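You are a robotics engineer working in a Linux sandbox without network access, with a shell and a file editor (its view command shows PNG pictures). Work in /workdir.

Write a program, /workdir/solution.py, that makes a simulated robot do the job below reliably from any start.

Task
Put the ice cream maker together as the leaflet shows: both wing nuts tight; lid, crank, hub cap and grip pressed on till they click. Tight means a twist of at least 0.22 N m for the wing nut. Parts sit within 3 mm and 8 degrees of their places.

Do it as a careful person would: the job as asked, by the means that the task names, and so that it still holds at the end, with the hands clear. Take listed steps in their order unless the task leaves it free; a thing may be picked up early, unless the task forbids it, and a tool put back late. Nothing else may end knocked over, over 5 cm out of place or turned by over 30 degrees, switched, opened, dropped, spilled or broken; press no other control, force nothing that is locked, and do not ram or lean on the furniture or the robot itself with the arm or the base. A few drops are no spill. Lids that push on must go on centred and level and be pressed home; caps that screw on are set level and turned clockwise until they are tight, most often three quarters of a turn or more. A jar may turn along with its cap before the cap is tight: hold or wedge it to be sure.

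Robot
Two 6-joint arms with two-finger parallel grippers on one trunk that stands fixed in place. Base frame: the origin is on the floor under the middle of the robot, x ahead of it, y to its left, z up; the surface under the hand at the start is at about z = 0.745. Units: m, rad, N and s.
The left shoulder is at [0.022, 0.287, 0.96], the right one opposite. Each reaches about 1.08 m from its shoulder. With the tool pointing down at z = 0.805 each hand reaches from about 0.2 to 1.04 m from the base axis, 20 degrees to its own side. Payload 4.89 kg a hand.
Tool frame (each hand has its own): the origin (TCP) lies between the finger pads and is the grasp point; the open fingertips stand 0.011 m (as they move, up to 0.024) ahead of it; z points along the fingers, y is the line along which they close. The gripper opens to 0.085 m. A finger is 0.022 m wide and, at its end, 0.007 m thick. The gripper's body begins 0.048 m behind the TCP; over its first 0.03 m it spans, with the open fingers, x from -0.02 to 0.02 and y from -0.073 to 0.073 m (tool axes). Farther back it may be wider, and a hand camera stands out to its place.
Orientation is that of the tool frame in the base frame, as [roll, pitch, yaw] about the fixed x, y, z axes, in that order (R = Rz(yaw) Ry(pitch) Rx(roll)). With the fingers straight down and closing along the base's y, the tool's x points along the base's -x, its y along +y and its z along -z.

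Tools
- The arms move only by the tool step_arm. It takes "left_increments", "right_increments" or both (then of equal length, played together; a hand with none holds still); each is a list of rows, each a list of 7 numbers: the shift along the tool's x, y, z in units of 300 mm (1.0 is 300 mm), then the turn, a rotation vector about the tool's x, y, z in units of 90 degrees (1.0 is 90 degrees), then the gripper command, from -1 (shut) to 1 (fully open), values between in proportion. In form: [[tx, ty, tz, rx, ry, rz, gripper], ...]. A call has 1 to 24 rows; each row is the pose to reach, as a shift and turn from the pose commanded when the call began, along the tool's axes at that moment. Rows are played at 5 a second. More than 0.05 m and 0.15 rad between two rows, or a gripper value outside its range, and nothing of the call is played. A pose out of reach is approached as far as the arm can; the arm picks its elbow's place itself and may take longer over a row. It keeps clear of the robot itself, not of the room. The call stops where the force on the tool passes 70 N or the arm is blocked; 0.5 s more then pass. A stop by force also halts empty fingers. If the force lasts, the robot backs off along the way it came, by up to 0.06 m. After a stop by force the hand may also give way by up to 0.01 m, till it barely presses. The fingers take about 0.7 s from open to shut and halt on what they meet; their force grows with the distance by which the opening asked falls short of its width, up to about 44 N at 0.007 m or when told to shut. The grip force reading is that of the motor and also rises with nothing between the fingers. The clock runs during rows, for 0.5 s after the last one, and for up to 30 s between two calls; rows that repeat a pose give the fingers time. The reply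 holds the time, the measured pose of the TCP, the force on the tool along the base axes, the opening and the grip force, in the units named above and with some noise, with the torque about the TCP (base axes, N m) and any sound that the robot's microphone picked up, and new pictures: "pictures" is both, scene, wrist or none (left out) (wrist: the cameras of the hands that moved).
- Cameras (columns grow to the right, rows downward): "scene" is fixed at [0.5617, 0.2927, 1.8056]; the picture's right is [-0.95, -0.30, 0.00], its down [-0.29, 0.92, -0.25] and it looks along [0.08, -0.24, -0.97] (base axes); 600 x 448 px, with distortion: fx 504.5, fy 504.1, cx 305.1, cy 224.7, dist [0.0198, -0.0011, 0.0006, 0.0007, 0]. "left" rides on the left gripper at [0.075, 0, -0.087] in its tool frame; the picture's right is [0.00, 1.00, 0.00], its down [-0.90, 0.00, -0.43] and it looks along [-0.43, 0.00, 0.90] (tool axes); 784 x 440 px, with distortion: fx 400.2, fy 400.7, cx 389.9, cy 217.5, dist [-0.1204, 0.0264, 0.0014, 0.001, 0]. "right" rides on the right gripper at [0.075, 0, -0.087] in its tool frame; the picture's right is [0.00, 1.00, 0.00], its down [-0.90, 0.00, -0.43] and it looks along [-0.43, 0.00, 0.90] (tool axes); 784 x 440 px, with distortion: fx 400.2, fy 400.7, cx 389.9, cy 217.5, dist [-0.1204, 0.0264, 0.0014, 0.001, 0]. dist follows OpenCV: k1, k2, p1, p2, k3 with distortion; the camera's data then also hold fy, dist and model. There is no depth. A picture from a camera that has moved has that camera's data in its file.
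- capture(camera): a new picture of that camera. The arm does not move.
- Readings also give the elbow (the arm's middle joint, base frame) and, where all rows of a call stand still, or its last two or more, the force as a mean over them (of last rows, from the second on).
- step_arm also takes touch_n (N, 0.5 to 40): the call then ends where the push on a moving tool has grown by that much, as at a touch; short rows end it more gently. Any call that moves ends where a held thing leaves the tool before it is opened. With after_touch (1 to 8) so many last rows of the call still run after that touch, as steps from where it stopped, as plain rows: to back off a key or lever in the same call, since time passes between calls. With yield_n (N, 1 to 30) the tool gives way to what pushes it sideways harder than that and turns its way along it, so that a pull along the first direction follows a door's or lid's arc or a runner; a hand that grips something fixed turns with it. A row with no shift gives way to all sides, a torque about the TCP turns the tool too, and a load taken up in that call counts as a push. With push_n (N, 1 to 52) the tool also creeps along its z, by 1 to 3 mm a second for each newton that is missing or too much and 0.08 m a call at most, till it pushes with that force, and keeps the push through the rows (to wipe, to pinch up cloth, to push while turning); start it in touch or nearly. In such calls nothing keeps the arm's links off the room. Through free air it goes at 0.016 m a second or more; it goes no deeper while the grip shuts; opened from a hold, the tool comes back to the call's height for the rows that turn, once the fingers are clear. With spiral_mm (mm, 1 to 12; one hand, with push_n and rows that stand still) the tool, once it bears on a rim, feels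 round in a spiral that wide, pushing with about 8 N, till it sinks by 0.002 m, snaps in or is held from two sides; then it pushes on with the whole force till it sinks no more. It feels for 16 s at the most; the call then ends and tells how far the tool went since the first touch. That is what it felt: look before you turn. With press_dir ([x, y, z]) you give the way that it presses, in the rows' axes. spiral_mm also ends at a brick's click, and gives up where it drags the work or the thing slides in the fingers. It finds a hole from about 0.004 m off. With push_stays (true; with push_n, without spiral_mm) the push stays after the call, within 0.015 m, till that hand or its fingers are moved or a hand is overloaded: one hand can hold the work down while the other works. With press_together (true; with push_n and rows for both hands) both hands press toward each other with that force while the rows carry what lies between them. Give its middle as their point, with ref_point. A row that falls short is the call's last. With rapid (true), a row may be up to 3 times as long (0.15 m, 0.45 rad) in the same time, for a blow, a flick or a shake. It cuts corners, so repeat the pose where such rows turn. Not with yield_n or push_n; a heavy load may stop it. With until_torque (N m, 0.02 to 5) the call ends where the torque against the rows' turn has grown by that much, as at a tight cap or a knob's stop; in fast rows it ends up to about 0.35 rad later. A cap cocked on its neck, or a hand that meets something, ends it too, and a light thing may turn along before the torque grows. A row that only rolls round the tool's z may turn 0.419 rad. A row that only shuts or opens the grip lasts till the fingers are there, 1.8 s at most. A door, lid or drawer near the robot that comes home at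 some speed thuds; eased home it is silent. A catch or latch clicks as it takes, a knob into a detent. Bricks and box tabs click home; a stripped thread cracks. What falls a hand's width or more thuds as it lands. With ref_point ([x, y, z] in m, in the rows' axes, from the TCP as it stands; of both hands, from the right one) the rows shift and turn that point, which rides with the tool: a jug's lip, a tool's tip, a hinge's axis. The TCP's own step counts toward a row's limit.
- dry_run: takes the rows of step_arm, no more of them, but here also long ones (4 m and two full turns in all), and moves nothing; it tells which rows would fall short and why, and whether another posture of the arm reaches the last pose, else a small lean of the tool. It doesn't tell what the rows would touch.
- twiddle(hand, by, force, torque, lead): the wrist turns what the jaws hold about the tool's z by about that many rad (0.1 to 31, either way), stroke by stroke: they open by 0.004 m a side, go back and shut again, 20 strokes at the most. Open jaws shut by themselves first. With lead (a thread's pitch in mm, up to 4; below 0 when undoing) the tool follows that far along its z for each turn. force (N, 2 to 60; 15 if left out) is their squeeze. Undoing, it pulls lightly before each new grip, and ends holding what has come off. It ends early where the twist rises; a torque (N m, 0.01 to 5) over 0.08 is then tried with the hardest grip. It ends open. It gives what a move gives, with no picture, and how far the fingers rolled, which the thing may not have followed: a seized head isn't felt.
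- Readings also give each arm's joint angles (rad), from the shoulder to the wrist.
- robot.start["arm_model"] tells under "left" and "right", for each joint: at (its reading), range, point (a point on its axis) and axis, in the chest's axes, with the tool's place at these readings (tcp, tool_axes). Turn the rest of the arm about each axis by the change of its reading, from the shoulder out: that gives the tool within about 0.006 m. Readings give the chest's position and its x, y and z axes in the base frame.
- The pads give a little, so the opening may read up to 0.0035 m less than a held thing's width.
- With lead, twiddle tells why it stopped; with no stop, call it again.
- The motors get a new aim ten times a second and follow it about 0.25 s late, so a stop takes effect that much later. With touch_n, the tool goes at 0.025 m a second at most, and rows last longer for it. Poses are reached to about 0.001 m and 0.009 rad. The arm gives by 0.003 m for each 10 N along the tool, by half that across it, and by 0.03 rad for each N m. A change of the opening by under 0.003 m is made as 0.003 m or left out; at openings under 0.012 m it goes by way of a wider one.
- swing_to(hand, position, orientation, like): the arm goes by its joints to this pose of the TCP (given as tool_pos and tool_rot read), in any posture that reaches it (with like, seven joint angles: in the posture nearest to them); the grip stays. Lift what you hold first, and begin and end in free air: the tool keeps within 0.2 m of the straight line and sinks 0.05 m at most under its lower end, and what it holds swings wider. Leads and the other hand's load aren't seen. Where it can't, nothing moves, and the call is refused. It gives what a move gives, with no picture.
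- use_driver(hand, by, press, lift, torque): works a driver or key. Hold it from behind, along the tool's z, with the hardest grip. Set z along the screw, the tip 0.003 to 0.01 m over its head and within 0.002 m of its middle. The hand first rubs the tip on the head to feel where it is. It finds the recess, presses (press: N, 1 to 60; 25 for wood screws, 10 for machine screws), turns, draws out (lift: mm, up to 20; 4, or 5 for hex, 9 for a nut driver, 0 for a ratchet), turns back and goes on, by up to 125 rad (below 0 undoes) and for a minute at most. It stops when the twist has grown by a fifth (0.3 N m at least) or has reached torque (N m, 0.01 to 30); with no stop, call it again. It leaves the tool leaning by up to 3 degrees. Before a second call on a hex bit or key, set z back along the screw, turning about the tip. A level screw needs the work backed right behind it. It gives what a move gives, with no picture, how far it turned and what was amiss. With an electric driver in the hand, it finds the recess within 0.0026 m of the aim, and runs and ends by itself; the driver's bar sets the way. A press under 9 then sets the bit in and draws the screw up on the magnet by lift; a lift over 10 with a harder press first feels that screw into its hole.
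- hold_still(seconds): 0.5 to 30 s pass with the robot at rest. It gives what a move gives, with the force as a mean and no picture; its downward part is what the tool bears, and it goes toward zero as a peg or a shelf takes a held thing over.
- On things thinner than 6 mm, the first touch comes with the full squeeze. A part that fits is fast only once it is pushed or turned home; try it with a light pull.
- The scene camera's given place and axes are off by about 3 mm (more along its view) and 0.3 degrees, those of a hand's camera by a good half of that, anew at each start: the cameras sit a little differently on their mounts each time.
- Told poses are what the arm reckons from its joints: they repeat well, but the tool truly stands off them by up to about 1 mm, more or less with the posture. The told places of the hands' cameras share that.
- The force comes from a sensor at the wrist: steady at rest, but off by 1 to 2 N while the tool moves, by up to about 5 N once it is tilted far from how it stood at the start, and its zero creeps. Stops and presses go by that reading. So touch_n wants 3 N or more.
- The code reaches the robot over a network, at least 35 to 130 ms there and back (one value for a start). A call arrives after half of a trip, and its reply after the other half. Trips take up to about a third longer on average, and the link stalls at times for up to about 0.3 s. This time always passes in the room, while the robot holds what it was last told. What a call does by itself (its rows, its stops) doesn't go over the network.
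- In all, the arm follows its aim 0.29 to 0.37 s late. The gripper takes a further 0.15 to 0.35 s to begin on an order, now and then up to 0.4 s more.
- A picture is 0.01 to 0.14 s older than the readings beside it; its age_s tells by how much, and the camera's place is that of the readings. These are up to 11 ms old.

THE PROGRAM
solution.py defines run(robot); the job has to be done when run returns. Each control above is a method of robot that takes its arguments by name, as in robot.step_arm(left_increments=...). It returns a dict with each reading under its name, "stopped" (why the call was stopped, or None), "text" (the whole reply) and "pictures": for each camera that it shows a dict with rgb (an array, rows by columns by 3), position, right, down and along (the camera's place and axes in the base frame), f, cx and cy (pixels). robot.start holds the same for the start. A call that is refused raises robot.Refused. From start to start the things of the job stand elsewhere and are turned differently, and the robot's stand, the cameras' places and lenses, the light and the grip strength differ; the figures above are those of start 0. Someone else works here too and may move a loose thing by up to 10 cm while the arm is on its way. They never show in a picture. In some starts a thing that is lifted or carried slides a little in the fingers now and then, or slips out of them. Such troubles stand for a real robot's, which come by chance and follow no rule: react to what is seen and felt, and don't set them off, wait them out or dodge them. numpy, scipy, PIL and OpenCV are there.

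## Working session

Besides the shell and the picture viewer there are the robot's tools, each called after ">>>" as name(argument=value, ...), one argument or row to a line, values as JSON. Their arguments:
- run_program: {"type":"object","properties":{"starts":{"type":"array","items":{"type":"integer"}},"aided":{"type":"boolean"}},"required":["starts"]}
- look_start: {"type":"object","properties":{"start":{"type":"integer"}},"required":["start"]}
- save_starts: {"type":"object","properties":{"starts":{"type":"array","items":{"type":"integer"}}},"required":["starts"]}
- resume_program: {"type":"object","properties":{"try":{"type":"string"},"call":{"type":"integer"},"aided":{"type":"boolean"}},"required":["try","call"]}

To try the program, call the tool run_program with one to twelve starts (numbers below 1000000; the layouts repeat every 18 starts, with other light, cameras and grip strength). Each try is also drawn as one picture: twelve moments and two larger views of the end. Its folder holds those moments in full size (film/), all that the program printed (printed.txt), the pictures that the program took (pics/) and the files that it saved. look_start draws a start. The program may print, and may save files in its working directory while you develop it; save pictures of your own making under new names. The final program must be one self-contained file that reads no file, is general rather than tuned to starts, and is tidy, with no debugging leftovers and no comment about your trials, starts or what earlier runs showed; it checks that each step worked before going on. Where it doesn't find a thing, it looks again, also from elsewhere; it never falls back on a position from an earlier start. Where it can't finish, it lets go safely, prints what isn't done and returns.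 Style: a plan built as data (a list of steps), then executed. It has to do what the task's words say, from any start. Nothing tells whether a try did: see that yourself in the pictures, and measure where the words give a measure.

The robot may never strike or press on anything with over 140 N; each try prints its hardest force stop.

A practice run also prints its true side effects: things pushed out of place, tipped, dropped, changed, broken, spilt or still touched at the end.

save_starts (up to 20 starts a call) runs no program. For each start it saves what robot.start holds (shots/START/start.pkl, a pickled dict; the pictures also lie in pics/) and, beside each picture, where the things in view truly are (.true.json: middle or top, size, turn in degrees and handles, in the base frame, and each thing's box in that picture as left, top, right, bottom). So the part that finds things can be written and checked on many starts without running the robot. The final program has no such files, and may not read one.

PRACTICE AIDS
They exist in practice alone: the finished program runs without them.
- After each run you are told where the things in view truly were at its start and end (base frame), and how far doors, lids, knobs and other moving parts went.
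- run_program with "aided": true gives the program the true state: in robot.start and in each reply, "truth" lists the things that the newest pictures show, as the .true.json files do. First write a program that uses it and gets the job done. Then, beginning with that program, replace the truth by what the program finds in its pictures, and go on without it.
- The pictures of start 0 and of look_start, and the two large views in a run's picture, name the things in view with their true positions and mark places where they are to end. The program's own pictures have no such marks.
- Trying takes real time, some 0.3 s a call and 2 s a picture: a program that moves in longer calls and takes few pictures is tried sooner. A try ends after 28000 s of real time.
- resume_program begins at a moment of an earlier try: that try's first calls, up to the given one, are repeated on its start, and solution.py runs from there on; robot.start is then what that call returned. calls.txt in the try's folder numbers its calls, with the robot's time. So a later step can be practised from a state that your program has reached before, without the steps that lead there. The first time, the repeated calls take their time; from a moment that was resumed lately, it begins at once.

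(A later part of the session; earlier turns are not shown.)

```bash
cd /workdir; wc -l src/*.py dev/*.py; cat src/e_arm.py
```

```text
   108 src/a_base.py
   262 src/b_shapes.py
   260 src/c_vision.py
   311 src/d_search.py
   285 src/e_arm.py
   119 src/f_grasp.py
   505 src/g_job.py
     6 dev/a1.py
    50 dev/c1.py
    45 dev/c2.py
     8 dev/c3.py
    54 dev/collect.py
    42 dev/collect2.py
    13 dev/e1.py
    28 dev/e2.py
    33 dev/e3.py
    17 dev/e4.py
    22 dev/e5.py
    30 dev/e6.py
    60 dev/e7.py
    42 dev/exlib.py
    60 dev/exlib2.py
    26 dev/fake.py
     7 dev/g1.py
    15 dev/lab.py
    50 dev/lib.py
    13 dev/m1.py
    20 dev/m2.py
    26 dev/meas.py
    37 dev/p1.py
    27 dev/s1.py
    19 dev/s2.py
     9 dev/sheet.py
    10 dev/show.py
    13 dev/t1.py
    32 dev/t2.py
    26 dev/t3.py
     5 dev/t4.py
    18 dev/t5.py
    76 dev/tail.py
    53 dev/tune.py
    27 dev/x_screw.py
    26 dev/x_servo.py
     9 dev/x_strip.py
  2904 total


# ---------------------------------------------------------------- arms

DOWN = pose(np.diag([-1.0, 1, -1]))
UPPER_ARM, FOREARM, WRIST, WRIST_ASIDE, TOOL_LENGTH = 0.425, 0.392, 0.1, 0.134, 0.242
WIDE_OPEN = 0.085
MOST_ROLL = 2.97


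class Trouble(Exception):
    """A step didn't go as it should."""


@functools.lru_cache(maxsize=None)
def gripper_skin(width_mm):
    """Points on the gripper in the tool frame, and the extra room that each needs."""
    pieces = [carry(at, shape.skin) for shape, at in gripper(width_mm * MM)] + [HOUSING.skin]
    room = [np.full(len(points), extra * MM) for points, extra in zip(pieces, (0, 0, 1.5, 1.5, 4, 4))]
    return np.vstack(pieces), np.concatenate(room)


class Hand:
    """One arm with its gripper and camera."""

    def __init__(self, robot, side, room, latest):
        self.robot, self.side, self.room, self.latest = robot, side, room, latest
        self.sign = 1 if side == "left" else -1
        self.base = np.add(latest["chest position"], robot.start["arm_model"][side]["point"][0])
        self.jaw = 1.0
        self.load = None  # the thing that it holds
        self.held_at = np.eye(4)  # the pose of that thing in the tool frame
        self.held_width = 0.0
        self.taken_from = None  # the pose in which that thing lay
        self.sounds = ""
        self.lens = View(robot.start["pictures"][side], CAMERA)

    # ---- readings

    @property
    def tool(self):
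        turned = Rotation.from_euler("xyz", self.latest[self.side + "_tool_rot"])
        return pose(turned.as_matrix(), self.latest[self.side + "_tool_pos"])

    @property
    def width(self):
        return float(np.clip(self.latest[self.side + "_gripper_width"], 0, WIDE_OPEN))

    @property
    def force(self):
        return np.array(self.latest[self.side + "_ft_force"])

    @property
    def torque(self):
        return np.array(self.latest[self.side + "_ft_torque"])

    @property
    def roll(self):
        return self.posture(self.tool[None])[1][0]

    # ---- where the arm can go

    def posture(self, tools):
        """For a stack of tool poses: in reach or not, the wrist's roll, its zero, points along the links."""
        x, z = tools[:, :3, 0], tools[:, :3, 2]
        wrist = tools[:, :3, 3] - TOOL_LENGTH * z - self.base
        aside = np.minimum(WRIST_ASIDE / np.maximum(norm(wrist[:, :2]), 1e-6), 1)
        waist = np.arctan2(wrist[:, 1], wrist[:, 0]) + self.sign * np.arcsin(aside)
        out = np.c_[np.cos(waist), np.sin(waist), 0 * waist]
        left = np.cross(Z, out)
        zero = unit(np.cross(left, z))
        knee = wrist + WRIST * zero
        ahead, up = np.sum(knee * out, 1), knee[:, 2]
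        cosine = (ahead ** 2 + up ** 2 - UPPER_ARM ** 2 - FOREARM ** 2) / (2 * UPPER_ARM * FOREARM)
        bend = np.arccos(np.clip(cosine, -1, 1))
        lean = np.arctan2(ahead, up) - np.arctan2(FOREARM * np.sin(bend), UPPER_ARM + FOREARM * np.cos(bend))
        roll = np.arctan2(np.sum(np.cross(zero, x) * z, 1), np.sum(zero * x, 1))
        good = ((bend > 0.3) & (bend < 2.6) & (ahead > 0.15) & (np.abs(roll) < MOST_ROLL)
                & (np.abs(np.sum(z * left, 1)) < 0.9))
        elbow = UPPER_ARM * (np.sin(lean)[:, None] * out + np.cos(lean)[:, None] * Z)
        across = self.sign * WRIST_ASIDE * left
        links = [wrist + k * z for k in (0.04, 0, -0.03)] + [knee + k * across for k in (-0.2, 0.2, 0.6)]
        links += [knee + across + k * (elbow - knee - across) for k in np.linspace(0, 1, 8)]
        return good, roll, zero, np.stack(links, 1) + self.base

    def reaches(self, *tools):
        return bool(self.posture(np.array(tools))[0].all())

    def clearance(self, tools, width=None, skip=(), load=None):
        """For each tool pose, how far arm, gripper and load keep from the table and the things on it."""
        tools = np.array(tools)
        points, extra = gripper_skin(round(self.width / MM if width is None else width / MM))
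        if load is None and self.load:
            load = self.load.shape, self.held_at
        if load:
            skin = carry(load[1], load[0].skin[::len(load[0].skin) // 500 + 1])
            points, extra = np.vstack([points, skin]), np.r_[extra, np.zeros(len(skin))]
        near = (self.room.distance(carry(tools, points), skip) - extra).min(1)
        return np.minimum(near, self.room.distance(self.posture(tools)[3], skip, far=0.1).min(1) - 0.06)

    def way(self, start, goal, spacing=0.046, turning=0.135):
        """Poses from start to goal: a straight line, with the wrist's roll kept inside its range."""
        shares = np.linspace(0, 1, 41)[:, None]
        out = np.tile(np.eye(4), (len(shares), 1, 1))
        out[:, :3, 3] = start[:3, 3] + shares * (goal[:3, 3] - start[:3, 3])
        out[:, :3, 2] = z = unit(start[:3, 2] + shares * (goal[:3, 2] - start[:3, 2]))
        first, last = self.posture(np.array([start, goal]))[1]
        roll, zero = first + shares * (last - first), self.posture(out)[2]
        out[:, :3, 0] = np.cos(roll) * zero + np.sin(roll) * np.cross(z, zero)
        out[:, :3, 1] = np.cross(z, out[:, :3, 0])
        turns = norm(rotvec(np.swapaxes(out[:-1, :3, :3], 1, 2) @ out[1:, :3, :3]))
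        effort = np.r_[0, np.cumsum(np.maximum(gap(start, goal)[0] / 40 / spacing, turns / turning) + 1e-9)]
        marks = np.interp(np.linspace(0, effort[-1], int(np.ceil(effort[-1])) + 1)[1:], effort, np.arange(41))
        return np.array([blend(out[min(int(m), 39)], out[min(int(m), 39) + 1], m - min(int(m), 39))[0] for m in marks])

    def raised(self, tool, height):
        """The pose lifted to a height, and drawn in as far as the arm needs for that."""
        tool = shift(0, 0, max(0, height - tool[2, 3])) @ tool
        inward = unit((self.base - tool[:3, 3]) * (1, 1, 0))
        for back in np.arange(0, 0.2, 0.02):
            if self.reaches(shift(back * inward) @ tool):
                return shift(back * inward) @ tool
        return tool

    def route(self, goal, margin=0.025):
        """The lowest way up, over and down to a pose that keeps clear of things."""
        start, best, most = self.tool, None, 1.5 * MM
        least = min(MM, self.clearance([start])[0] - 2 * MM), MM
        for height in [0, *np.arange(min(start[2, 3], goal[2, 3]) + 0.03, 1.22, 0.03)]:
            stops = [start, self.raised(start, height), self.raised(goal, height), goal]
            legs = [self.way(a, b, 0.02, 0.12) for a, b in zip(stops, stops[1:])]
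            if not self.posture(np.concatenate(legs[1:])[1:])[0].all():
                continue
            over = self.clearance(legs[1]).min()
            if over > most and all(self.clearance(leg).min() > room for leg, room in zip(legs[::2], least)):
                best, most = stops, over
                if over > margin:
                    break
        if best is None:
            raise Trouble(f"the {self.side} arm finds no clear way")
        return np.concatenate([self.way(a, b, 0.024 if self.load else 0.046) for a, b in zip(best, best[1:])
                               if a is best[0] or max(gap(a, b)) > 1e-6])

    # ---- moving

    def send(self, steps, **options):
        """Play steps (shift in m, turn in rad, in the tool's axes); tells why it stopped, if it did."""
        rows = [[*np.divide(step[:3], 0.3), *np.divide(step[3:], np.pi / 2), self.jaw] for step in steps]
        try:
            reply = self.robot.step_arm(**{self.side + "_increments": np.array(rows).tolist()}, **options)
        except self.robot.Refused as refusal:
            raise Trouble(f"a move was refused: {refusal}") from refusal
        self.latest.clear()
        self.latest.update(reply)
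        self.sounds += str(reply.get("heard", ""))
        if self.load and self.width < self.held_width - 2.5 * MM:
            raise Trouble(f"the {self.unload().name} slipped out of the fingers")
        return reply["stopped"]

    def unload(self):
        """Reckon the held thing as left where it is."""
        thing, self.load = self.load, None
        thing.pose = self.tool @ self.held_at
        return thing

    def play(self, tools, **options):
        tools = np.concatenate([tools, tools[-1:]])
        for part in np.array_split(tools, -(-len(tools) // 22)):
            steps = inv(self.tool) @ part
            stopped = self.send(np.c_[steps[:, :3, 3], rotvec(steps)], **options)
            if stopped:
                return stopped
        return None

    def slide(self, goal, speed=0.15, **options):
        """Go straight to a pose close by."""
        length, degrees = gap(self.tool, goal)
        count = int(np.ceil(max(length / speed * 5, degrees / 7, 1)))
        return self.play(blend(self.tool, goal, np.arange(1, count + 1) / count), **options)

    def travel(self, goal):
        stopped = self.play(self.route(goal))
        if stopped or gap(self.tool, goal)[0] > 0.01:
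            raise Trouble(f"the {self.side} hand didn't get there: {stopped}")

    def settle(self, goal):
        for _ in range(2):
            length, degrees = gap(self.tool, goal)
            if length > 0.6 * MM or degrees > 0.6:
                self.slide(goal)

    def twist(self, degrees, pace, **options):
        """Roll the wrist clockwise, by at most pace degrees a row."""
        calls = int(np.ceil(abs(degrees) / pace / 22))
        shares = np.linspace(0, 1 / calls, 1 + int(np.ceil(abs(degrees) / pace / calls)))[1:]
        steps = np.outer(np.r_[shares, shares[-1]], (0, 0, 0, 0, 0, np.radians(degrees)))
        return any(self.send(steps, **options) for _ in range(calls))

    def bear_down(self, newtons, rows=5):
        self.send(np.zeros((rows, 6)), push_n=newtons, press_dir=(-self.tool[2, :3]).tolist())

    def grip(self, width):
        jaw, self.jaw = self.jaw, float(np.clip(2 * width / WIDE_OPEN - 1, -1, 1))
        if jaw != self.jaw:
            self.send(np.zeros((1, 6)))

    def let_go(self):
        """Open the fingers a little, draw them back till they are clear, and open them wide."""
        if self.load:
            self.unload()
            self.grip(self.width + 0.012)
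        backs = [self.tool @ shift(0, 0, -back) for back in np.arange(0.035, 0.2, 0.015)]
        clear = np.minimum(self.clearance(backs), self.clearance(backs, WIDE_OPEN)) > 0.008
        self.slide(backs[np.argmax(clear)], 0.08)
        self.grip(WIDE_OPEN)

    def park(self):
        goal = shift(0.5, 0.52 * self.sign, 1.08) @ DOWN
        if gap(self.tool, goal)[0] > 0.02:
            self.travel(goal)

    # ---- looking

    def lens_at(self, tool, picture=None):
        """The camera's view with the tool at this pose: of a picture, or just to see what would be in sight."""
        view = View(picture, self.lens.eye, tuning=self.lens.tuning) if picture else copy.copy(self.lens)
        view.riders = gripper(self.width) + ([(self.load.shape, self.held_at)] if self.load else [])
        return view.moved(tool)

    def look(self):
        picture = self.robot.capture(camera=self.side)["pictures"][self.side]
        return self.lens_at(camera_pose(picture) @ inv(CAMERA), picture)

    def calibrate(self, views):
        """Find the camera's true place from where its pictures show the open fingers, and its colour cast."""
        pads = Shape(*[Solid(PAD, depth=(-7.3, 0), at=at @ UPRIGHT, step=1) for _, at in fingers(WIDE_OPEN)])
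        own = [view.moved(self.lens.eye @ inv(view.eye)) for view in views]
        for view in own:
            view.riders = []
        seen = refine(pads, np.eye(4), own, give=(2, 2, 2, 0.01, 0.01, 0.01), blurs=(6, 4, 2.5, 1.5, 1, 0.8))
        change = inv(self.lens.eye) @ inv(seen.pose) @ self.lens.eye
        balance(views)
        self.lens.tuning = views[0].tuning
        for view in [*views, self.lens]:
            view.eye = view.eye @ change

    def viewpoints(self, marks, distance, count, skip=(), avoid=()):
        """Tool poses that show the marked points from several sides."""
        middle = marks.mean(0)
        outward = heading(middle - self.base)
        tools, costs = [], []
        for yaw, lean, (right, down, worse), far in itertools.product(
                (0, 30, -30, 60, -60, 90, -90, 135, -135, 180), (0, 20, 40),
                ((0.6, -0.05, 0), (-0.6, -0.05, 0), (0, -0.3, 0.3), (0, 0, 0.4), (0.6, -0.3, 0.3), (-0.6, -0.3, 0.3)),
                (1, 1.3, 1.7, 2.2)):
            turned = turn(Z, outward) @ turn(Y, -lean) @ turn(Z, yaw) @ DOWN
            target = carry(turned @ self.lens.eye, far * distance * unit([[right, down, 1]]))[0]
            tools.append(shift(middle - target) @ turned)
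            costs.append(abs(yaw) / 90 + lean / 40 + worse + 3 * np.log(far))
        tools = np.array(tools)
        costs = np.where(self.posture(tools)[0], costs, np.inf)
        sides = unit((tools @ self.lens.eye)[:, :3, 3] - middle)
        costs += 8 * np.maximum(0, 0.65 - sides[:, 2])
        bodies, chosen = self.room.bodies(skip), []
        taken = [unit(view.eye[:3, 3] - middle) for view in avoid]
        while len(chosen) < count:
            alike = sum(np.maximum(0, 35 - np.degrees(np.arccos(np.clip(sides @ side, -1, 1)))) / 8 for side in taken)
            k = np.argmin(costs + alike)
            if np.isinf(costs[k]):
                break
            costs[k] = np.inf
            if self.lens_at(tools[k]).sees(marks, bodies).mean() > 0.85 and self.clearance([tools[k]])[0] > 0.02:
                chosen.append(tools[k])
                taken.append(sides[k])
        if not chosen:
            raise Trouble(f"the {self.side} camera can't get a view of it")
        return min(itertools.permutations(chosen), key=lambda order: sum(
            gap(a, b)[0] + gap(a, b)[1] / 200 for a, b in zip((self.tool, *order), order)))

    def look_round(self, marks, distance, count, **more):
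        views = []
        for tool in self.viewpoints(marks, distance, count, **more):
            self.travel(tool)
            views.append(self.look())
        return views
```

```bash
cd /workdir; cat src/g_job.py
```

```text
# ---------------------------------------------------------------- the job

SURVEY = ((0.5, 0.1), (0.66, 0.1), (0.82, 0.14), (0.82, 0.42), (0.66, 0.42), (0.5, 0.42))
LEANS = (0, 15, -15, 30, -30)
PROBES = np.vstack([circle(1.7, count=6), circle(3.4, count=11)]) * MM  # where to feel for a hole that was missed
PITCH = 1.25 * MM
TIGHT = 0.36  # N m; well over the 0.22 that is asked for
LAST_ROLL = 150  # degrees of the wrist at which a stroke on a nut ends
ATTEMPTS = 9


def things():
    """All that stands on the table, in groups that look alike, in the order in which they are sought."""
    nut = (Pinch((0, 0, 16), 4, 3.5, ALONG_Y), Pinch((0, 0, 14), 43, 4, ALONG_X))
    bridge = tuple(Pinch((x, 0, 6), 34, 4, ALONG_Y, LEANS) for x in (0, 35, -35, 70, -70))
    return [
        [Thing("leaflet", LEAFLET, ("steel",), 2)],
        [Thing("tub", TUB, ("walnut", "red"), 2)],
        [Thing("right board", RAIL_BOARD, ("board",), 2)],
        [Thing("left board", PEG_BOARD, ("board",), 2)],
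        [Thing("bridge", BRIDGE, ("red",), 2, bridge),
         Thing("crank", CRANK, ("red",), 1, (Pinch((0, 0, 12), 26, 8, ALONG_Y, LEANS), Pinch((PIN_X, 0, 37), 7, 4, ALONG_X)))],
        [Thing("dasher", DASHER, ("steel",), 2, (Pinch((0, 0, 152), 10, 12, leans=LEANS), Pinch((0, 0, 115), 10, 8))),
         Thing("lid", LID, ("steel",), 0, (Pinch((0, 0, 18), 28, 5, leans=LEANS[:3]),)),
         Thing("can", CAN, ("steel",), 0, (Pinch((0, 0, 92), 76, 12, leans=LEANS),))],
        [Thing("bushing", BUSHING, ("brass",), 0, (Pinch((0, 0, 16.5), 30, 3.5), Pinch((0, 0, 5), 18, 4))),
         Thing("hub cap", CAP, ("brass",), 0, (Pinch((0, 0, 6.5), 22, 3.5),), 0.5)],
        [Thing("grip", GRIP, ("walnut",), 0, (Pinch((0, 0, 36), 26.4, 11, leans=LEANS),), 0.5)],
        [Thing("first wing nut", NUT, ("steel",), 2, nut, 0.36)],
        [Thing("second wing nut", NUT, ("steel",), 2, nut, 0.36)],
    ]


@dataclass(eq=False)
class Step:
    """One part and where it goes; lengths in mm."""
    part: str
    host: str  # the thing that it goes into or onto
    guide: Shape  # the piece of the host to aim at
    seat: tuple  # x and z of its place in the tub's frame
    entry: float  # how far above that place it can first meet anything
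    ledges: dict  # the things that it can catch on, each with the height above its place at which it would
    finish: str = "lay"  # "lay", "click" or "screw"


class Job:
    def __init__(self, robot):
        self.latest, self.groups = dict(robot.start), things()
        self.room = Room([thing for group in self.groups for thing in group])
        self.named = {thing.name: thing for thing in self.room.things}
        self.tub = self.named["tub"]
        self.hands = [Hand(robot, side, self.room, self.latest) for side in ("left", "right")]
        self.sweeps = 0
        self.fast = set()  # the steps whose parts have clicked or are tight

    @property
    def assembly(self):
        return [thing for thing in self.room.things if thing is self.tub or thing.fitted is not None]

    def use(self, hand):
        """Get the other hand out of this one's way."""
        for other in self.hands:
            if other is not hand:
                other.park()
        return hand

    def hands_for(self, thing):
        return sorted(self.hands, key=lambda hand: norm((thing.middle - hand.base)[:2]))

    # ---- finding things

    def sweep(self, hand):
        """Pictures of one side of the table; each sweep takes them from other places."""
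        yaw, (dx, dz) = (0, 35, -35)[self.sweeps % 3], ((0, 0), (0.04, -0.03), (-0.04, -0.02))[self.sweeps % 3]
        self.use(hand)
        views = []
        for x, y in SURVEY:
            hand.travel(hand.raised(shift(x + dx, 0.02 + y * hand.sign, 1.08 + dz) @ turn(Z, yaw * hand.sign) @ DOWN, 0))
            views.append(hand.look())
        if not self.sweeps:
            hand.calibrate(views)
        return views

    def survey(self):
        """Look the whole table over, and find the tub and all loose parts afresh."""
        views = [view for hand in self.hands for view in self.sweep(hand)]
        self.sweeps += 1
        self.room.find_table(views)
        before = self.tub.pose
        for thing in self.room.things:
            if thing.loose or thing is self.tub:
                thing.pose = None
        self.room.survey(self.groups[:4], views)
        right, left = self.named["right board"], self.named["left board"]
        if right.pose is not None and left.pose is not None and right.middle[1] > left.middle[1]:
            right.pose, left.pose = left.pose, right.pose
        for board in (right, left):
            if board.pose is not None and board.pose[1, 0] > 0:
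                board.pose = board.pose @ turn(Z, 180)
        if self.tub.pose is None and before is None:
            raise Trouble("the tub can't be found")
        found = before if self.tub.pose is None else self.tub.pose
        if self.named["can"].fitted is None:
            self.move_tub(label_side(found, views, self.room.bodies()))
        else:
            self.move_tub(min((found @ half for half in HALF_TURNS), key=lambda at: gap(at, before)[1]))
        self.room.survey(self.groups[4:], views)

    def locate(self, thing):
        """Measure from close by how a loose part lies; look farther afield if it isn't there."""
        earlier = []
        for attempt in range(6):
            if thing.pose is None:
                self.survey()
                if thing.pose is None:
                    continue
            hand = self.use(self.hands_for(thing)[0])
            marks = carry(thing.pose, thing.shape.outposts(20))
            marks[:, 2] = np.maximum(marks[:, 2], BOARD + 0.005)
            views = hand.look_round(marks, 0.16 + thing.shape.radius, 3, skip=[thing], avoid=earlier)
            fit = self.room.search(thing, views, near=thing.middle)[1]
            fit = fit and self.room.polish(thing, fit.pose, views)
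            if fit and fit.share > thing.plain and min(fit.shares) > 0.6 * thing.plain:
                thing.pose = fit.pose
                return
            fit = self.room.search(thing, views)[1]
            thing.pose = fit.pose if fit and attempt % 2 == 0 else None
            earlier = views
        raise Trouble(f"the {thing.name} can't be found")

    # ---- measuring the ice cream maker

    def move_tub(self, at):
        """Reckon the tub to stand here, with all that sits in it."""
        self.tub.pose = level(at)
        self.tub.pose[2, 3] = np.clip(at[2, 3], TABLE - 1.5 * MM, TABLE + 1.5 * MM)
        for thing in self.assembly:
            if thing is not self.tub:
                thing.pose = self.tub.pose @ thing.fitted

    def mount(self, thing, at):
        thing.pose, thing.fitted = at, inv(self.tub.pose) @ at

    def seat(self, step, host=None):
        """The pose in which a step's part is to end, centred on its host or on another thing."""
        at = carry(self.named[host or step.host].pose, np.array([[step.seat[0] * MM, 0, 0]]))[0]
        return pose(self.tub.pose[:3, :3], (*at[:2], self.tub.pose[2, 3] + step.seat[1] * MM))

    def fit_tub(self, views, offset=(0, 0)):
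        start = shift(*offset, 0) @ self.tub.pose
        return refine(TUB, start, views, self.room.bodies([self.tub]), (4, 4, 1, 0.003, 0.003, 2), start)

    def inspect(self, hand, step, count=3, avoid=()):
        """Look at a step's place from several sides, and measure the tub and the piece to aim at."""
        host = self.named[step.host]
        for _ in range(3):
            guide = carry(host.pose, step.guide.hull)
            radius = max(norm((guide - guide.mean(0))[:, :2]).max(), 0.02)
            marks = np.c_[guide.mean(0)[:2] + circle(radius, count=12), np.full(12, guide[:, 2].max() + 0.004)]
            views = self.use(hand).look_round(marks, 0.15 + radius, count, avoid=avoid,
                                              skip=self.assembly + [self.named[step.part]])
            fit = self.fit_tub(views)
            if fit.share < 0.42:
                fit = max(fit, *[self.fit_tub(views, offset) for offset in circle(0.008, count=6)], key=lambda f: f.share)
            if fit.share > 0.3:
                self.move_tub(fit.pose)
                self.sight(step, views)
                return views
            self.survey()
        raise Trouble("the tub can't be measured")

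    def sight(self, step, views):
        host = self.named[step.host]
        give = (1.5, 1.5, 0.003, 0.003, 0.003, 0.7 if step.guide is STUDS else 0.003)
        fit = refine(step.guide, host.pose, views, self.room.bodies(), give, blurs=(3, 2, 1.3, 1, 0.8))
        if fit.share > 0.3 and max(fit.seen) > 0.2:
            self.move_tub(fit.pose) if host is self.tub else self.mount(host, level(fit.pose))
        return fit

    def at_place(self, step, at, within):
        """Whether a pose of a step's part is about over its place."""
        return at is not None and norm((at - self.seat(step))[:2, 3]) < within

    def examine(self, step, views):
        """The best fit of a part that is in or on its place."""
        thing, seat = self.named[step.part], self.seat(step)
        spin = turn(Z, heading(thing.pose[:3, 0]) - heading(seat[:3, 0]))
        starts = [shift(0, 0, up * MM) @ seat @ spin for up in (0, 5, *step.ledges.values())] + [thing.pose]
        fits = [refine(thing.shape, start, views, self.room.bodies([thing]), (2, 2, 2, 2, 2, 5)) for start in starts]
        return max(fits, key=lambda fit: fit.share + 0.05 * (fit is fits[0]))

    def check(self, hand, step):
        """Whether a step's part is seen to sit in its place; its pose is None if it isn't about there."""
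        thing, views = self.named[step.part], []
        for count in (2, 3):
            views = self.inspect(hand, step, count, views)
            fit, seat = self.examine(step, views), self.seat(step)
            off = inv(seat) @ fit.pose
            period = 360 / thing.alike if thing.alike and step.finish != "screw" else 1
            askew = abs((heading(off[:3, 0]) + period / 2) % period - period / 2)
            seen = fit.share > 0.8 * thing.plain
            if seen and norm(off[:3, 3]) < 2.7 * MM and max(tilt(off), askew) < 6:
                self.mount(thing, level(shift(0, 0, -off[2, 3]) @ fit.pose))
                return True
        thing.pose = fit.pose if seen else None
        return False

    def gauge(self, hand, hold, view):
        """See in a picture whether the part has slid in the fingers, and reckon with it if so."""
        thing, tool = hand.load, view.eye @ inv(hand.lens.eye)
        bare = copy.copy(view)
        bare.riders = view.riders[:-1]
        pivot = tool @ shift(carry(hand.held_at, np.array([hold.pinch.at]) * MM)[0])
        fits = [refine(thing.shape, pivot @ shift(dx * MM, 0, dz * MM) @ turn(Y, lean) @ inv(pivot) @ tool @ hand.held_at,
                       [bare], self.room.bodies(), (2, 0.1, 2, 0.1, 5, 0.1), pivot)
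                for dx, dz, lean in ((0, 0, 0), (0, 4, 0), (0, 8, 0), (4, 2, 0), (-4, 2, 0), (0, 2, 8), (0, 2, -8))]
        best = max(fits, key=lambda fit: fit.share + 0.08 * (fit is fits[0]))
        length, degrees = gap(pivot, best.pose @ inv(tool @ hand.held_at) @ pivot)
        if length > 2.5 * MM or degrees > 3:
            hand.held_at = inv(tool) @ best.pose
        return best

    # ---- picking up and putting down

    def take(self, hand, thing, hold):
        """Close the fingers on a part."""
        tool = thing.pose @ inv(hold.at)
        self.use(hand).grip(hold.opening)
        hand.travel(tool @ shift(0, 0, -0.05))
        fit = refine(thing.shape, thing.pose, [hand.look()], self.room.bodies([thing]), (1, 1, 0.3, 0.5, 0.5, 1),
                     blurs=(2, 1.3, 0.8))
        if fit.seen[0] > 0.3 and fit.share < 0.55 * thing.plain:
            thing.pose = None
            raise Trouble(f"the {thing.name} has moved")
        for back, speed in ((0.008, 0.025), (0, 0.015)):
            if hand.slide(tool @ shift(0, 0, -back), speed, touch_n=5) and gap(hand.tool, tool)[0] > 0.002:
                raise Trouble(f"the fingers met something on their way to the {thing.name}")
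        missed = (inv(hand.tool) @ tool)[:3, 3] * (1, 0, 1)
        hand.grip(0)
        if abs(hand.width - hold.pinch.width * MM) > 0.003:
            hand.grip(hold.opening)
            raise Trouble(f"the fingers didn't close on the {thing.name} as they should")
        hand.load, hand.held_at, hand.held_width = thing, shift(missed) @ hold.at, hand.width
        hand.taken_from, thing.pose = thing.pose, None
        return fit

    def lift(self, hand):
        hand.slide(shift(0, 0, 0.035) @ hand.tool, 0.05)

    def set_down(self, hand, goal, hold=None):
        """Put the held part down in this pose."""
        hand.travel(shift(0, 0, 0.025) @ goal @ inv(hand.held_at))
        if hold:
            self.gauge(hand, hold, hand.look())
        tool = goal @ inv(hand.held_at)
        hand.slide(shift(0, 0, 0.008) @ tool, 0.025, touch_n=4) or hand.slide(shift(0, 0, -0.004) @ tool, 0.008, touch_n=3)
        hand.let_go()

    def hold_to_fit(self, step):
        """The hand and the hold with which a step's part can go straight to its place, if there are such."""
        thing = self.named[step.part]
        spins = range(0, 360, 15 if step.finish == "screw" or not thing.alike else 360 // thing.alike)
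        goals = np.array([self.seat(step) @ turn(Z, spin) for spin in spins])
        choices = list(holds(thing.pinches[0], thing.pinches[0].leans))
        for hand in self.hands_for(thing):
            hold = tilt(thing.pose) < 25 and best_hold(hand, thing, choices, goals, 0, (step.entry + 15) * MM)
            if hold:
                return hand, hold
        return None

    def stand_up(self, thing):
        """Move a part to a free spot, and turn it as nearly upright as one hold allows."""
        choices = [hold for pinch in thing.pinches for hold in holds(pinch, range(-170, 181, 10), (0, 5, -5))]
        for hand in self.hands_for(thing):
            hold = best_hold(hand, thing, choices, *resting_goals(self.room, thing, thing.pose[2, :3]), 0.03)
            if hold:
                self.take(hand, thing, hold)
                self.lift(hand)
                self.set_down(hand, hold.goal, hold)
                return
        raise Trouble(f"the fingers can't get at the {thing.name}")

    def prepare(self, step):
        """Find a step's part, and stand it up if need be; gives the hand and the hold to fit it with."""
        thing = self.named[step.part]
        for _ in range(5):
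            if not self.at_place(step, thing.pose, 0.02):
                self.locate(thing)
            if not thing.alike:
                thing.pose = thing.pose @ turn(Z, heading(thing.pose[2, :2]))
            choice = self.hold_to_fit(step)
            if choice:
                return choice
            self.stand_up(thing)
        raise Trouble(f"the {thing.name} won't stand")

    # ---- fitting

    def height(self, hand, step):
        """How far the held part is above its place, in mm."""
        return ((hand.tool @ hand.held_at)[2, 3] - self.seat(step)[2, 3]) / MM

    def hover(self, hand, hold, step):
        """Bring the held part over its place; gives its pose in that place."""
        goal = pose(hold.goal[:3, :3], self.seat(step)[:3, 3])
        if hand.load.alike and step.finish != "screw":
            goal = min((self.seat(step) @ half for half in HALF_TURNS), key=lambda at: gap(at, goal)[1])
        hand.travel(shift(0, 0, (step.entry + 14) * MM) @ goal @ inv(hand.held_at))
        view = hand.look()
        self.gauge(hand, hold, view)
        fit = self.fit_tub([view])
        if fit.seen[0] > 0.3 and (fit.share < 0.2 or fit.share > 0.4 and gap(fit.pose, self.tub.pose)[0] > 0.005):
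            raise Trouble("the tub has moved")
        hand.settle(shift(0, 0, (step.entry + 7) * MM) @ goal @ inv(hand.held_at))
        return goal

    def lower(self, hand, goal, height, speed=0.008):
        """Take the held part to a height in mm over a pose; tells whether it touched something on the way."""
        return hand.slide(shift(0, 0, height * MM) @ goal @ inv(hand.held_at), speed, touch_n=4)

    def feel_top(self, hand, goal, step, top):
        """Touch the stud with the nut's rim, to learn just how far the nut stands out of the fingers."""
        aside = shift(5 * MM * hand.tool[:3, 1]) @ goal
        hand.slide(shift(0, 0, (top + 5) * MM) @ aside @ inv(hand.held_at))
        if not self.lower(hand, aside, top - 5, 0.005):
            raise Trouble(f"the {step.part} doesn't meet its stud")
        hand.held_at = inv(hand.tool) @ shift(0, 0, (top - self.height(hand, step)) * MM) @ hand.tool @ hand.held_at
        hand.slide(shift(0, 0, 3 * MM) @ hand.tool)

    def pass_ledge(self, hand, goal, step, ledge):
        """Get the held part past a ledge, feeling round for the hole if need be; gives its pose in its place."""
        depth = 1.7 if step.finish == "screw" else 3.5
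        aim, probes, above, followed = goal, list(PROBES), ledge + 3, 0
        while True:
            if not self.lower(hand, aim, above, 0.025):
                hand.settle(shift(0, 0, above * MM) @ aim @ inv(hand.held_at))
            free = hand.force
            self.lower(hand, aim, ledge - depth - 2)
            if self.height(hand, step) > ledge - depth:
                hand.bear_down(5 if step.guide is STUDS else 9)
            if self.height(hand, step) < ledge - depth:
                return aim
            aside, above = (hand.force - free) * (1, 1, 0), max(ledge, self.height(hand, step)) + 3
            hand.slide(shift(0, 0, (above - self.height(hand, step)) * MM) @ hand.tool)
            if norm(aside) > 2 and followed < 3:
                aim, followed = shift(MM * unit(aside)) @ aim, followed + 1
            elif probes:
                aim = shift(*probes.pop(0), 0) @ goal @ turn(Z, 0.5 * (len(probes) % 3 - 1))
            else:
                raise Trouble(f"the {step.part} won't go into its place")

    def insert(self, hand, goal, step):
        """Lower the held part into its place by touch."""
        for name, ledge in step.ledges.items():
            goal = pose(goal[:3, :3], self.seat(step, name)[:3, 3])
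            if step.finish == "screw":
                self.feel_top(hand, goal, step, ledge)
            goal = self.pass_ledge(hand, goal, step, ledge)
        if step.finish != "screw" and self.height(hand, step) > 7:
            self.lower(hand, goal, 6, 0.025)
        if step.finish != "screw":
            self.lower(hand, goal, -3)

    def lay(self, hand, step):
        for newtons in (10, 18):
            if self.height(hand, step) > 1.5:
                hand.bear_down(newtons, 8)

    def click(self, hand, step):
        for newtons in (12, 25, 38, 52):
            hand.bear_down(newtons, 8)
            if "snap" in hand.sounds or "click" in hand.sounds:
                self.fast.add(step)
                return
        raise Trouble(f"the {step.part} didn't click")

    def regrip(self, hand, at):
        """Open the fingers, turn them back by half a turn, and take the nut anew in this pose."""
        nut = hand.unload()
        hand.grip(0.056)
        hand.held_at = next(holds(nut.pinches[0], (0,))).at
        hand.twist(-180, 23)
        hand.settle(pose(level(hand.tool @ hand.held_at)[:3, :3], at) @ inv(hand.held_at))
        free = hand.torque[2]
        hand.grip(0)
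        if abs(hand.width - hand.held_width) > 2 * MM:
            hand.grip(0.056)
            raise Trouble(f"the fingers didn't close on the {nut.name} as they should")
        hand.load, nut.pose = nut, None
        return free

    def stroke(self, hand, free, pace, **options):
        """Turn the nut till the wrist is at its end, by little steps once it resists; tells whether it is tight."""
        for _ in range(60):
            twist, left = hand.torque[2] - free, LAST_ROLL - np.degrees(hand.roll)
            if twist > TIGHT or left < 3:
                break
            if twist > 0.07:
                hand.twist(2, 1)
            else:
                hand.twist(left, pace, until_torque=0.1, **options)
        return twist > TIGHT

    def screw(self, hand, step):
        """Start the nut under a light push, then turn it down by half turns, slowly near the end."""
        hand.bear_down(3)
        at, lowest = (hand.tool @ hand.held_at)[:3, 3], self.seat(step)[2, 3]
        turns = np.arange(0, LAST_ROLL - np.degrees(hand.roll), 7)
        free = hand.torque[2]
        stopped = hand.play(np.array([about(at, turn(Z, -k)) @ hand.tool for k in turns]), push_n=3, until_torque=0.1)
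        tight = stopped and self.stroke(hand, free, 4)
        for count in range(20):
            if tight:
                self.fast.add(step)
                return
            at[2] = (hand.tool @ hand.held_at)[2, 3] if count < 3 else max(at[2] - PITCH / 2, lowest)
            free, pace = self.regrip(hand, at), 22 if at[2] > lowest + 2.5 * MM else 4
            tight = self.stroke(hand, free, min(pace, 8), push_n=3) if count < 2 else self.stroke(hand, free, pace)
        raise Trouble(f"the {step.part} doesn't get tight")

    # ---- a whole step

    def fit(self, step):
        """Do a step, or what is left of it."""
        thing = self.named[step.part]
        if self.tub.pose is None:
            self.survey()
        if self.at_place(step, thing.pose, 0.02) and self.done(self.hands_for(thing)[0], step):
            return
        hand, hold = self.prepare(step)
        started = step.finish == "screw" and self.at_place(step, thing.pose, 0.003)
        if not self.at_place(step, thing.pose, 0.02):
            self.inspect(hand, step)
        self.take(hand, thing, hold)
        hand.sounds = ""
        if not started:
            self.lift(hand)
            self.insert(hand, self.hover(hand, hold, step), step)
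        getattr(self, step.finish)(hand, step)
        hand.let_go()
        if not self.done(hand, step):
            raise Trouble(f"the {step.part} isn't in its place")

    def done(self, hand, step):
        """Whether a step's part is home; one that has clicked or is tight needn't also be plain to see."""
        thing = self.named[step.part]
        spin = turn(Z, heading(thing.pose[:3, 0]) - heading(self.tub.pose[:3, 0]))
        seen = self.check(hand, step)
        if step in self.fast and not seen:
            self.mount(thing, self.seat(step) @ spin)
        if step.finish != "lay" and step not in self.fast:
            thing.fitted = None
        return thing.fitted is not None

    def recover(self, step):
        """Put down what is held, and get the hands up and clear."""
        thing = self.named[step.part]
        for hand in self.hands:
            lowest = min(step.ledges.values()) - 1
            if hand.load and not (self.at_place(step, hand.tool @ hand.held_at, 0.005) and self.height(hand, step) < lowest):
                with contextlib.suppress(Trouble):
                    self.set_down(hand, hand.taken_from)
            with contextlib.suppress(Trouble):
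                if hand.load:
                    hand.slide(shift(0, 0, TABLE - hand.tool[2, 3]) @ hand.tool, 0.025, touch_n=4)
            with contextlib.suppress(Trouble):
                if hand.tool[2, 3] < 1.04 or hand.jaw < 1:
                    hand.let_go()
                    hand.play(hand.way(hand.tool, hand.raised(hand.tool, 1.06)))
        if thing.pose is not None and not self.at_place(step, thing.pose, 0.02):
            if self.room.distance(carry(thing.pose, thing.shape.hull), [thing]).min() > 0.008:
                thing.pose = None


PLAN = [
    Step("can", "tub", TUB, (0, 16), 135, {"tub": 13}),
    Step("dasher", "can", CAN, (0, 20), 101, {"can": 101}),
    Step("lid", "dasher", SHAFT, (0, 113), 79, {"dasher": 71, "can": 8}, "click"),
    Step("bridge", "tub", STUDS, (0, 140), 52, {"tub": 23}),
    Step("bushing", "dasher", SHAFT, (0, 140), 52, {"dasher": 52, "bridge": 12}),
    Step("first wing nut", "tub", FORE_STUD, (STUD_X, 152), 11, {"tub": 11}, "screw"),
    Step("second wing nut", "tub", HIND_STUD, (-STUD_X, 152), 11, {"tub": 11}, "screw"),
    Step("crank", "dasher", SHAFT, (0, 161), 31, {"dasher": 31}, "click"),
    Step("hub cap", "dasher", SHAFT, (0, 182.6), 10, {"dasher": 9.4}, "click"),
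    Step("grip", "crank", PIN, (PIN_X, 182.6), 24.5, {"crank": 24.4}, "click"),
]


def run(robot):
    job, left = Job(robot), list(PLAN)
    attempts = ATTEMPTS
    while left and attempts:
        try:
            job.fit(left[0])
            left, attempts = left[1:], ATTEMPTS
        except Trouble as trouble:
            print(f"{left[0].part}: {trouble}")
            job.recover(left[0])
            attempts -= 1
    for hand in job.hands:
        with contextlib.suppress(Trouble):
            hand.park()
    print("Not done: " + ", ".join(step.part for step in left) if left else "The ice cream maker is put together.")
```

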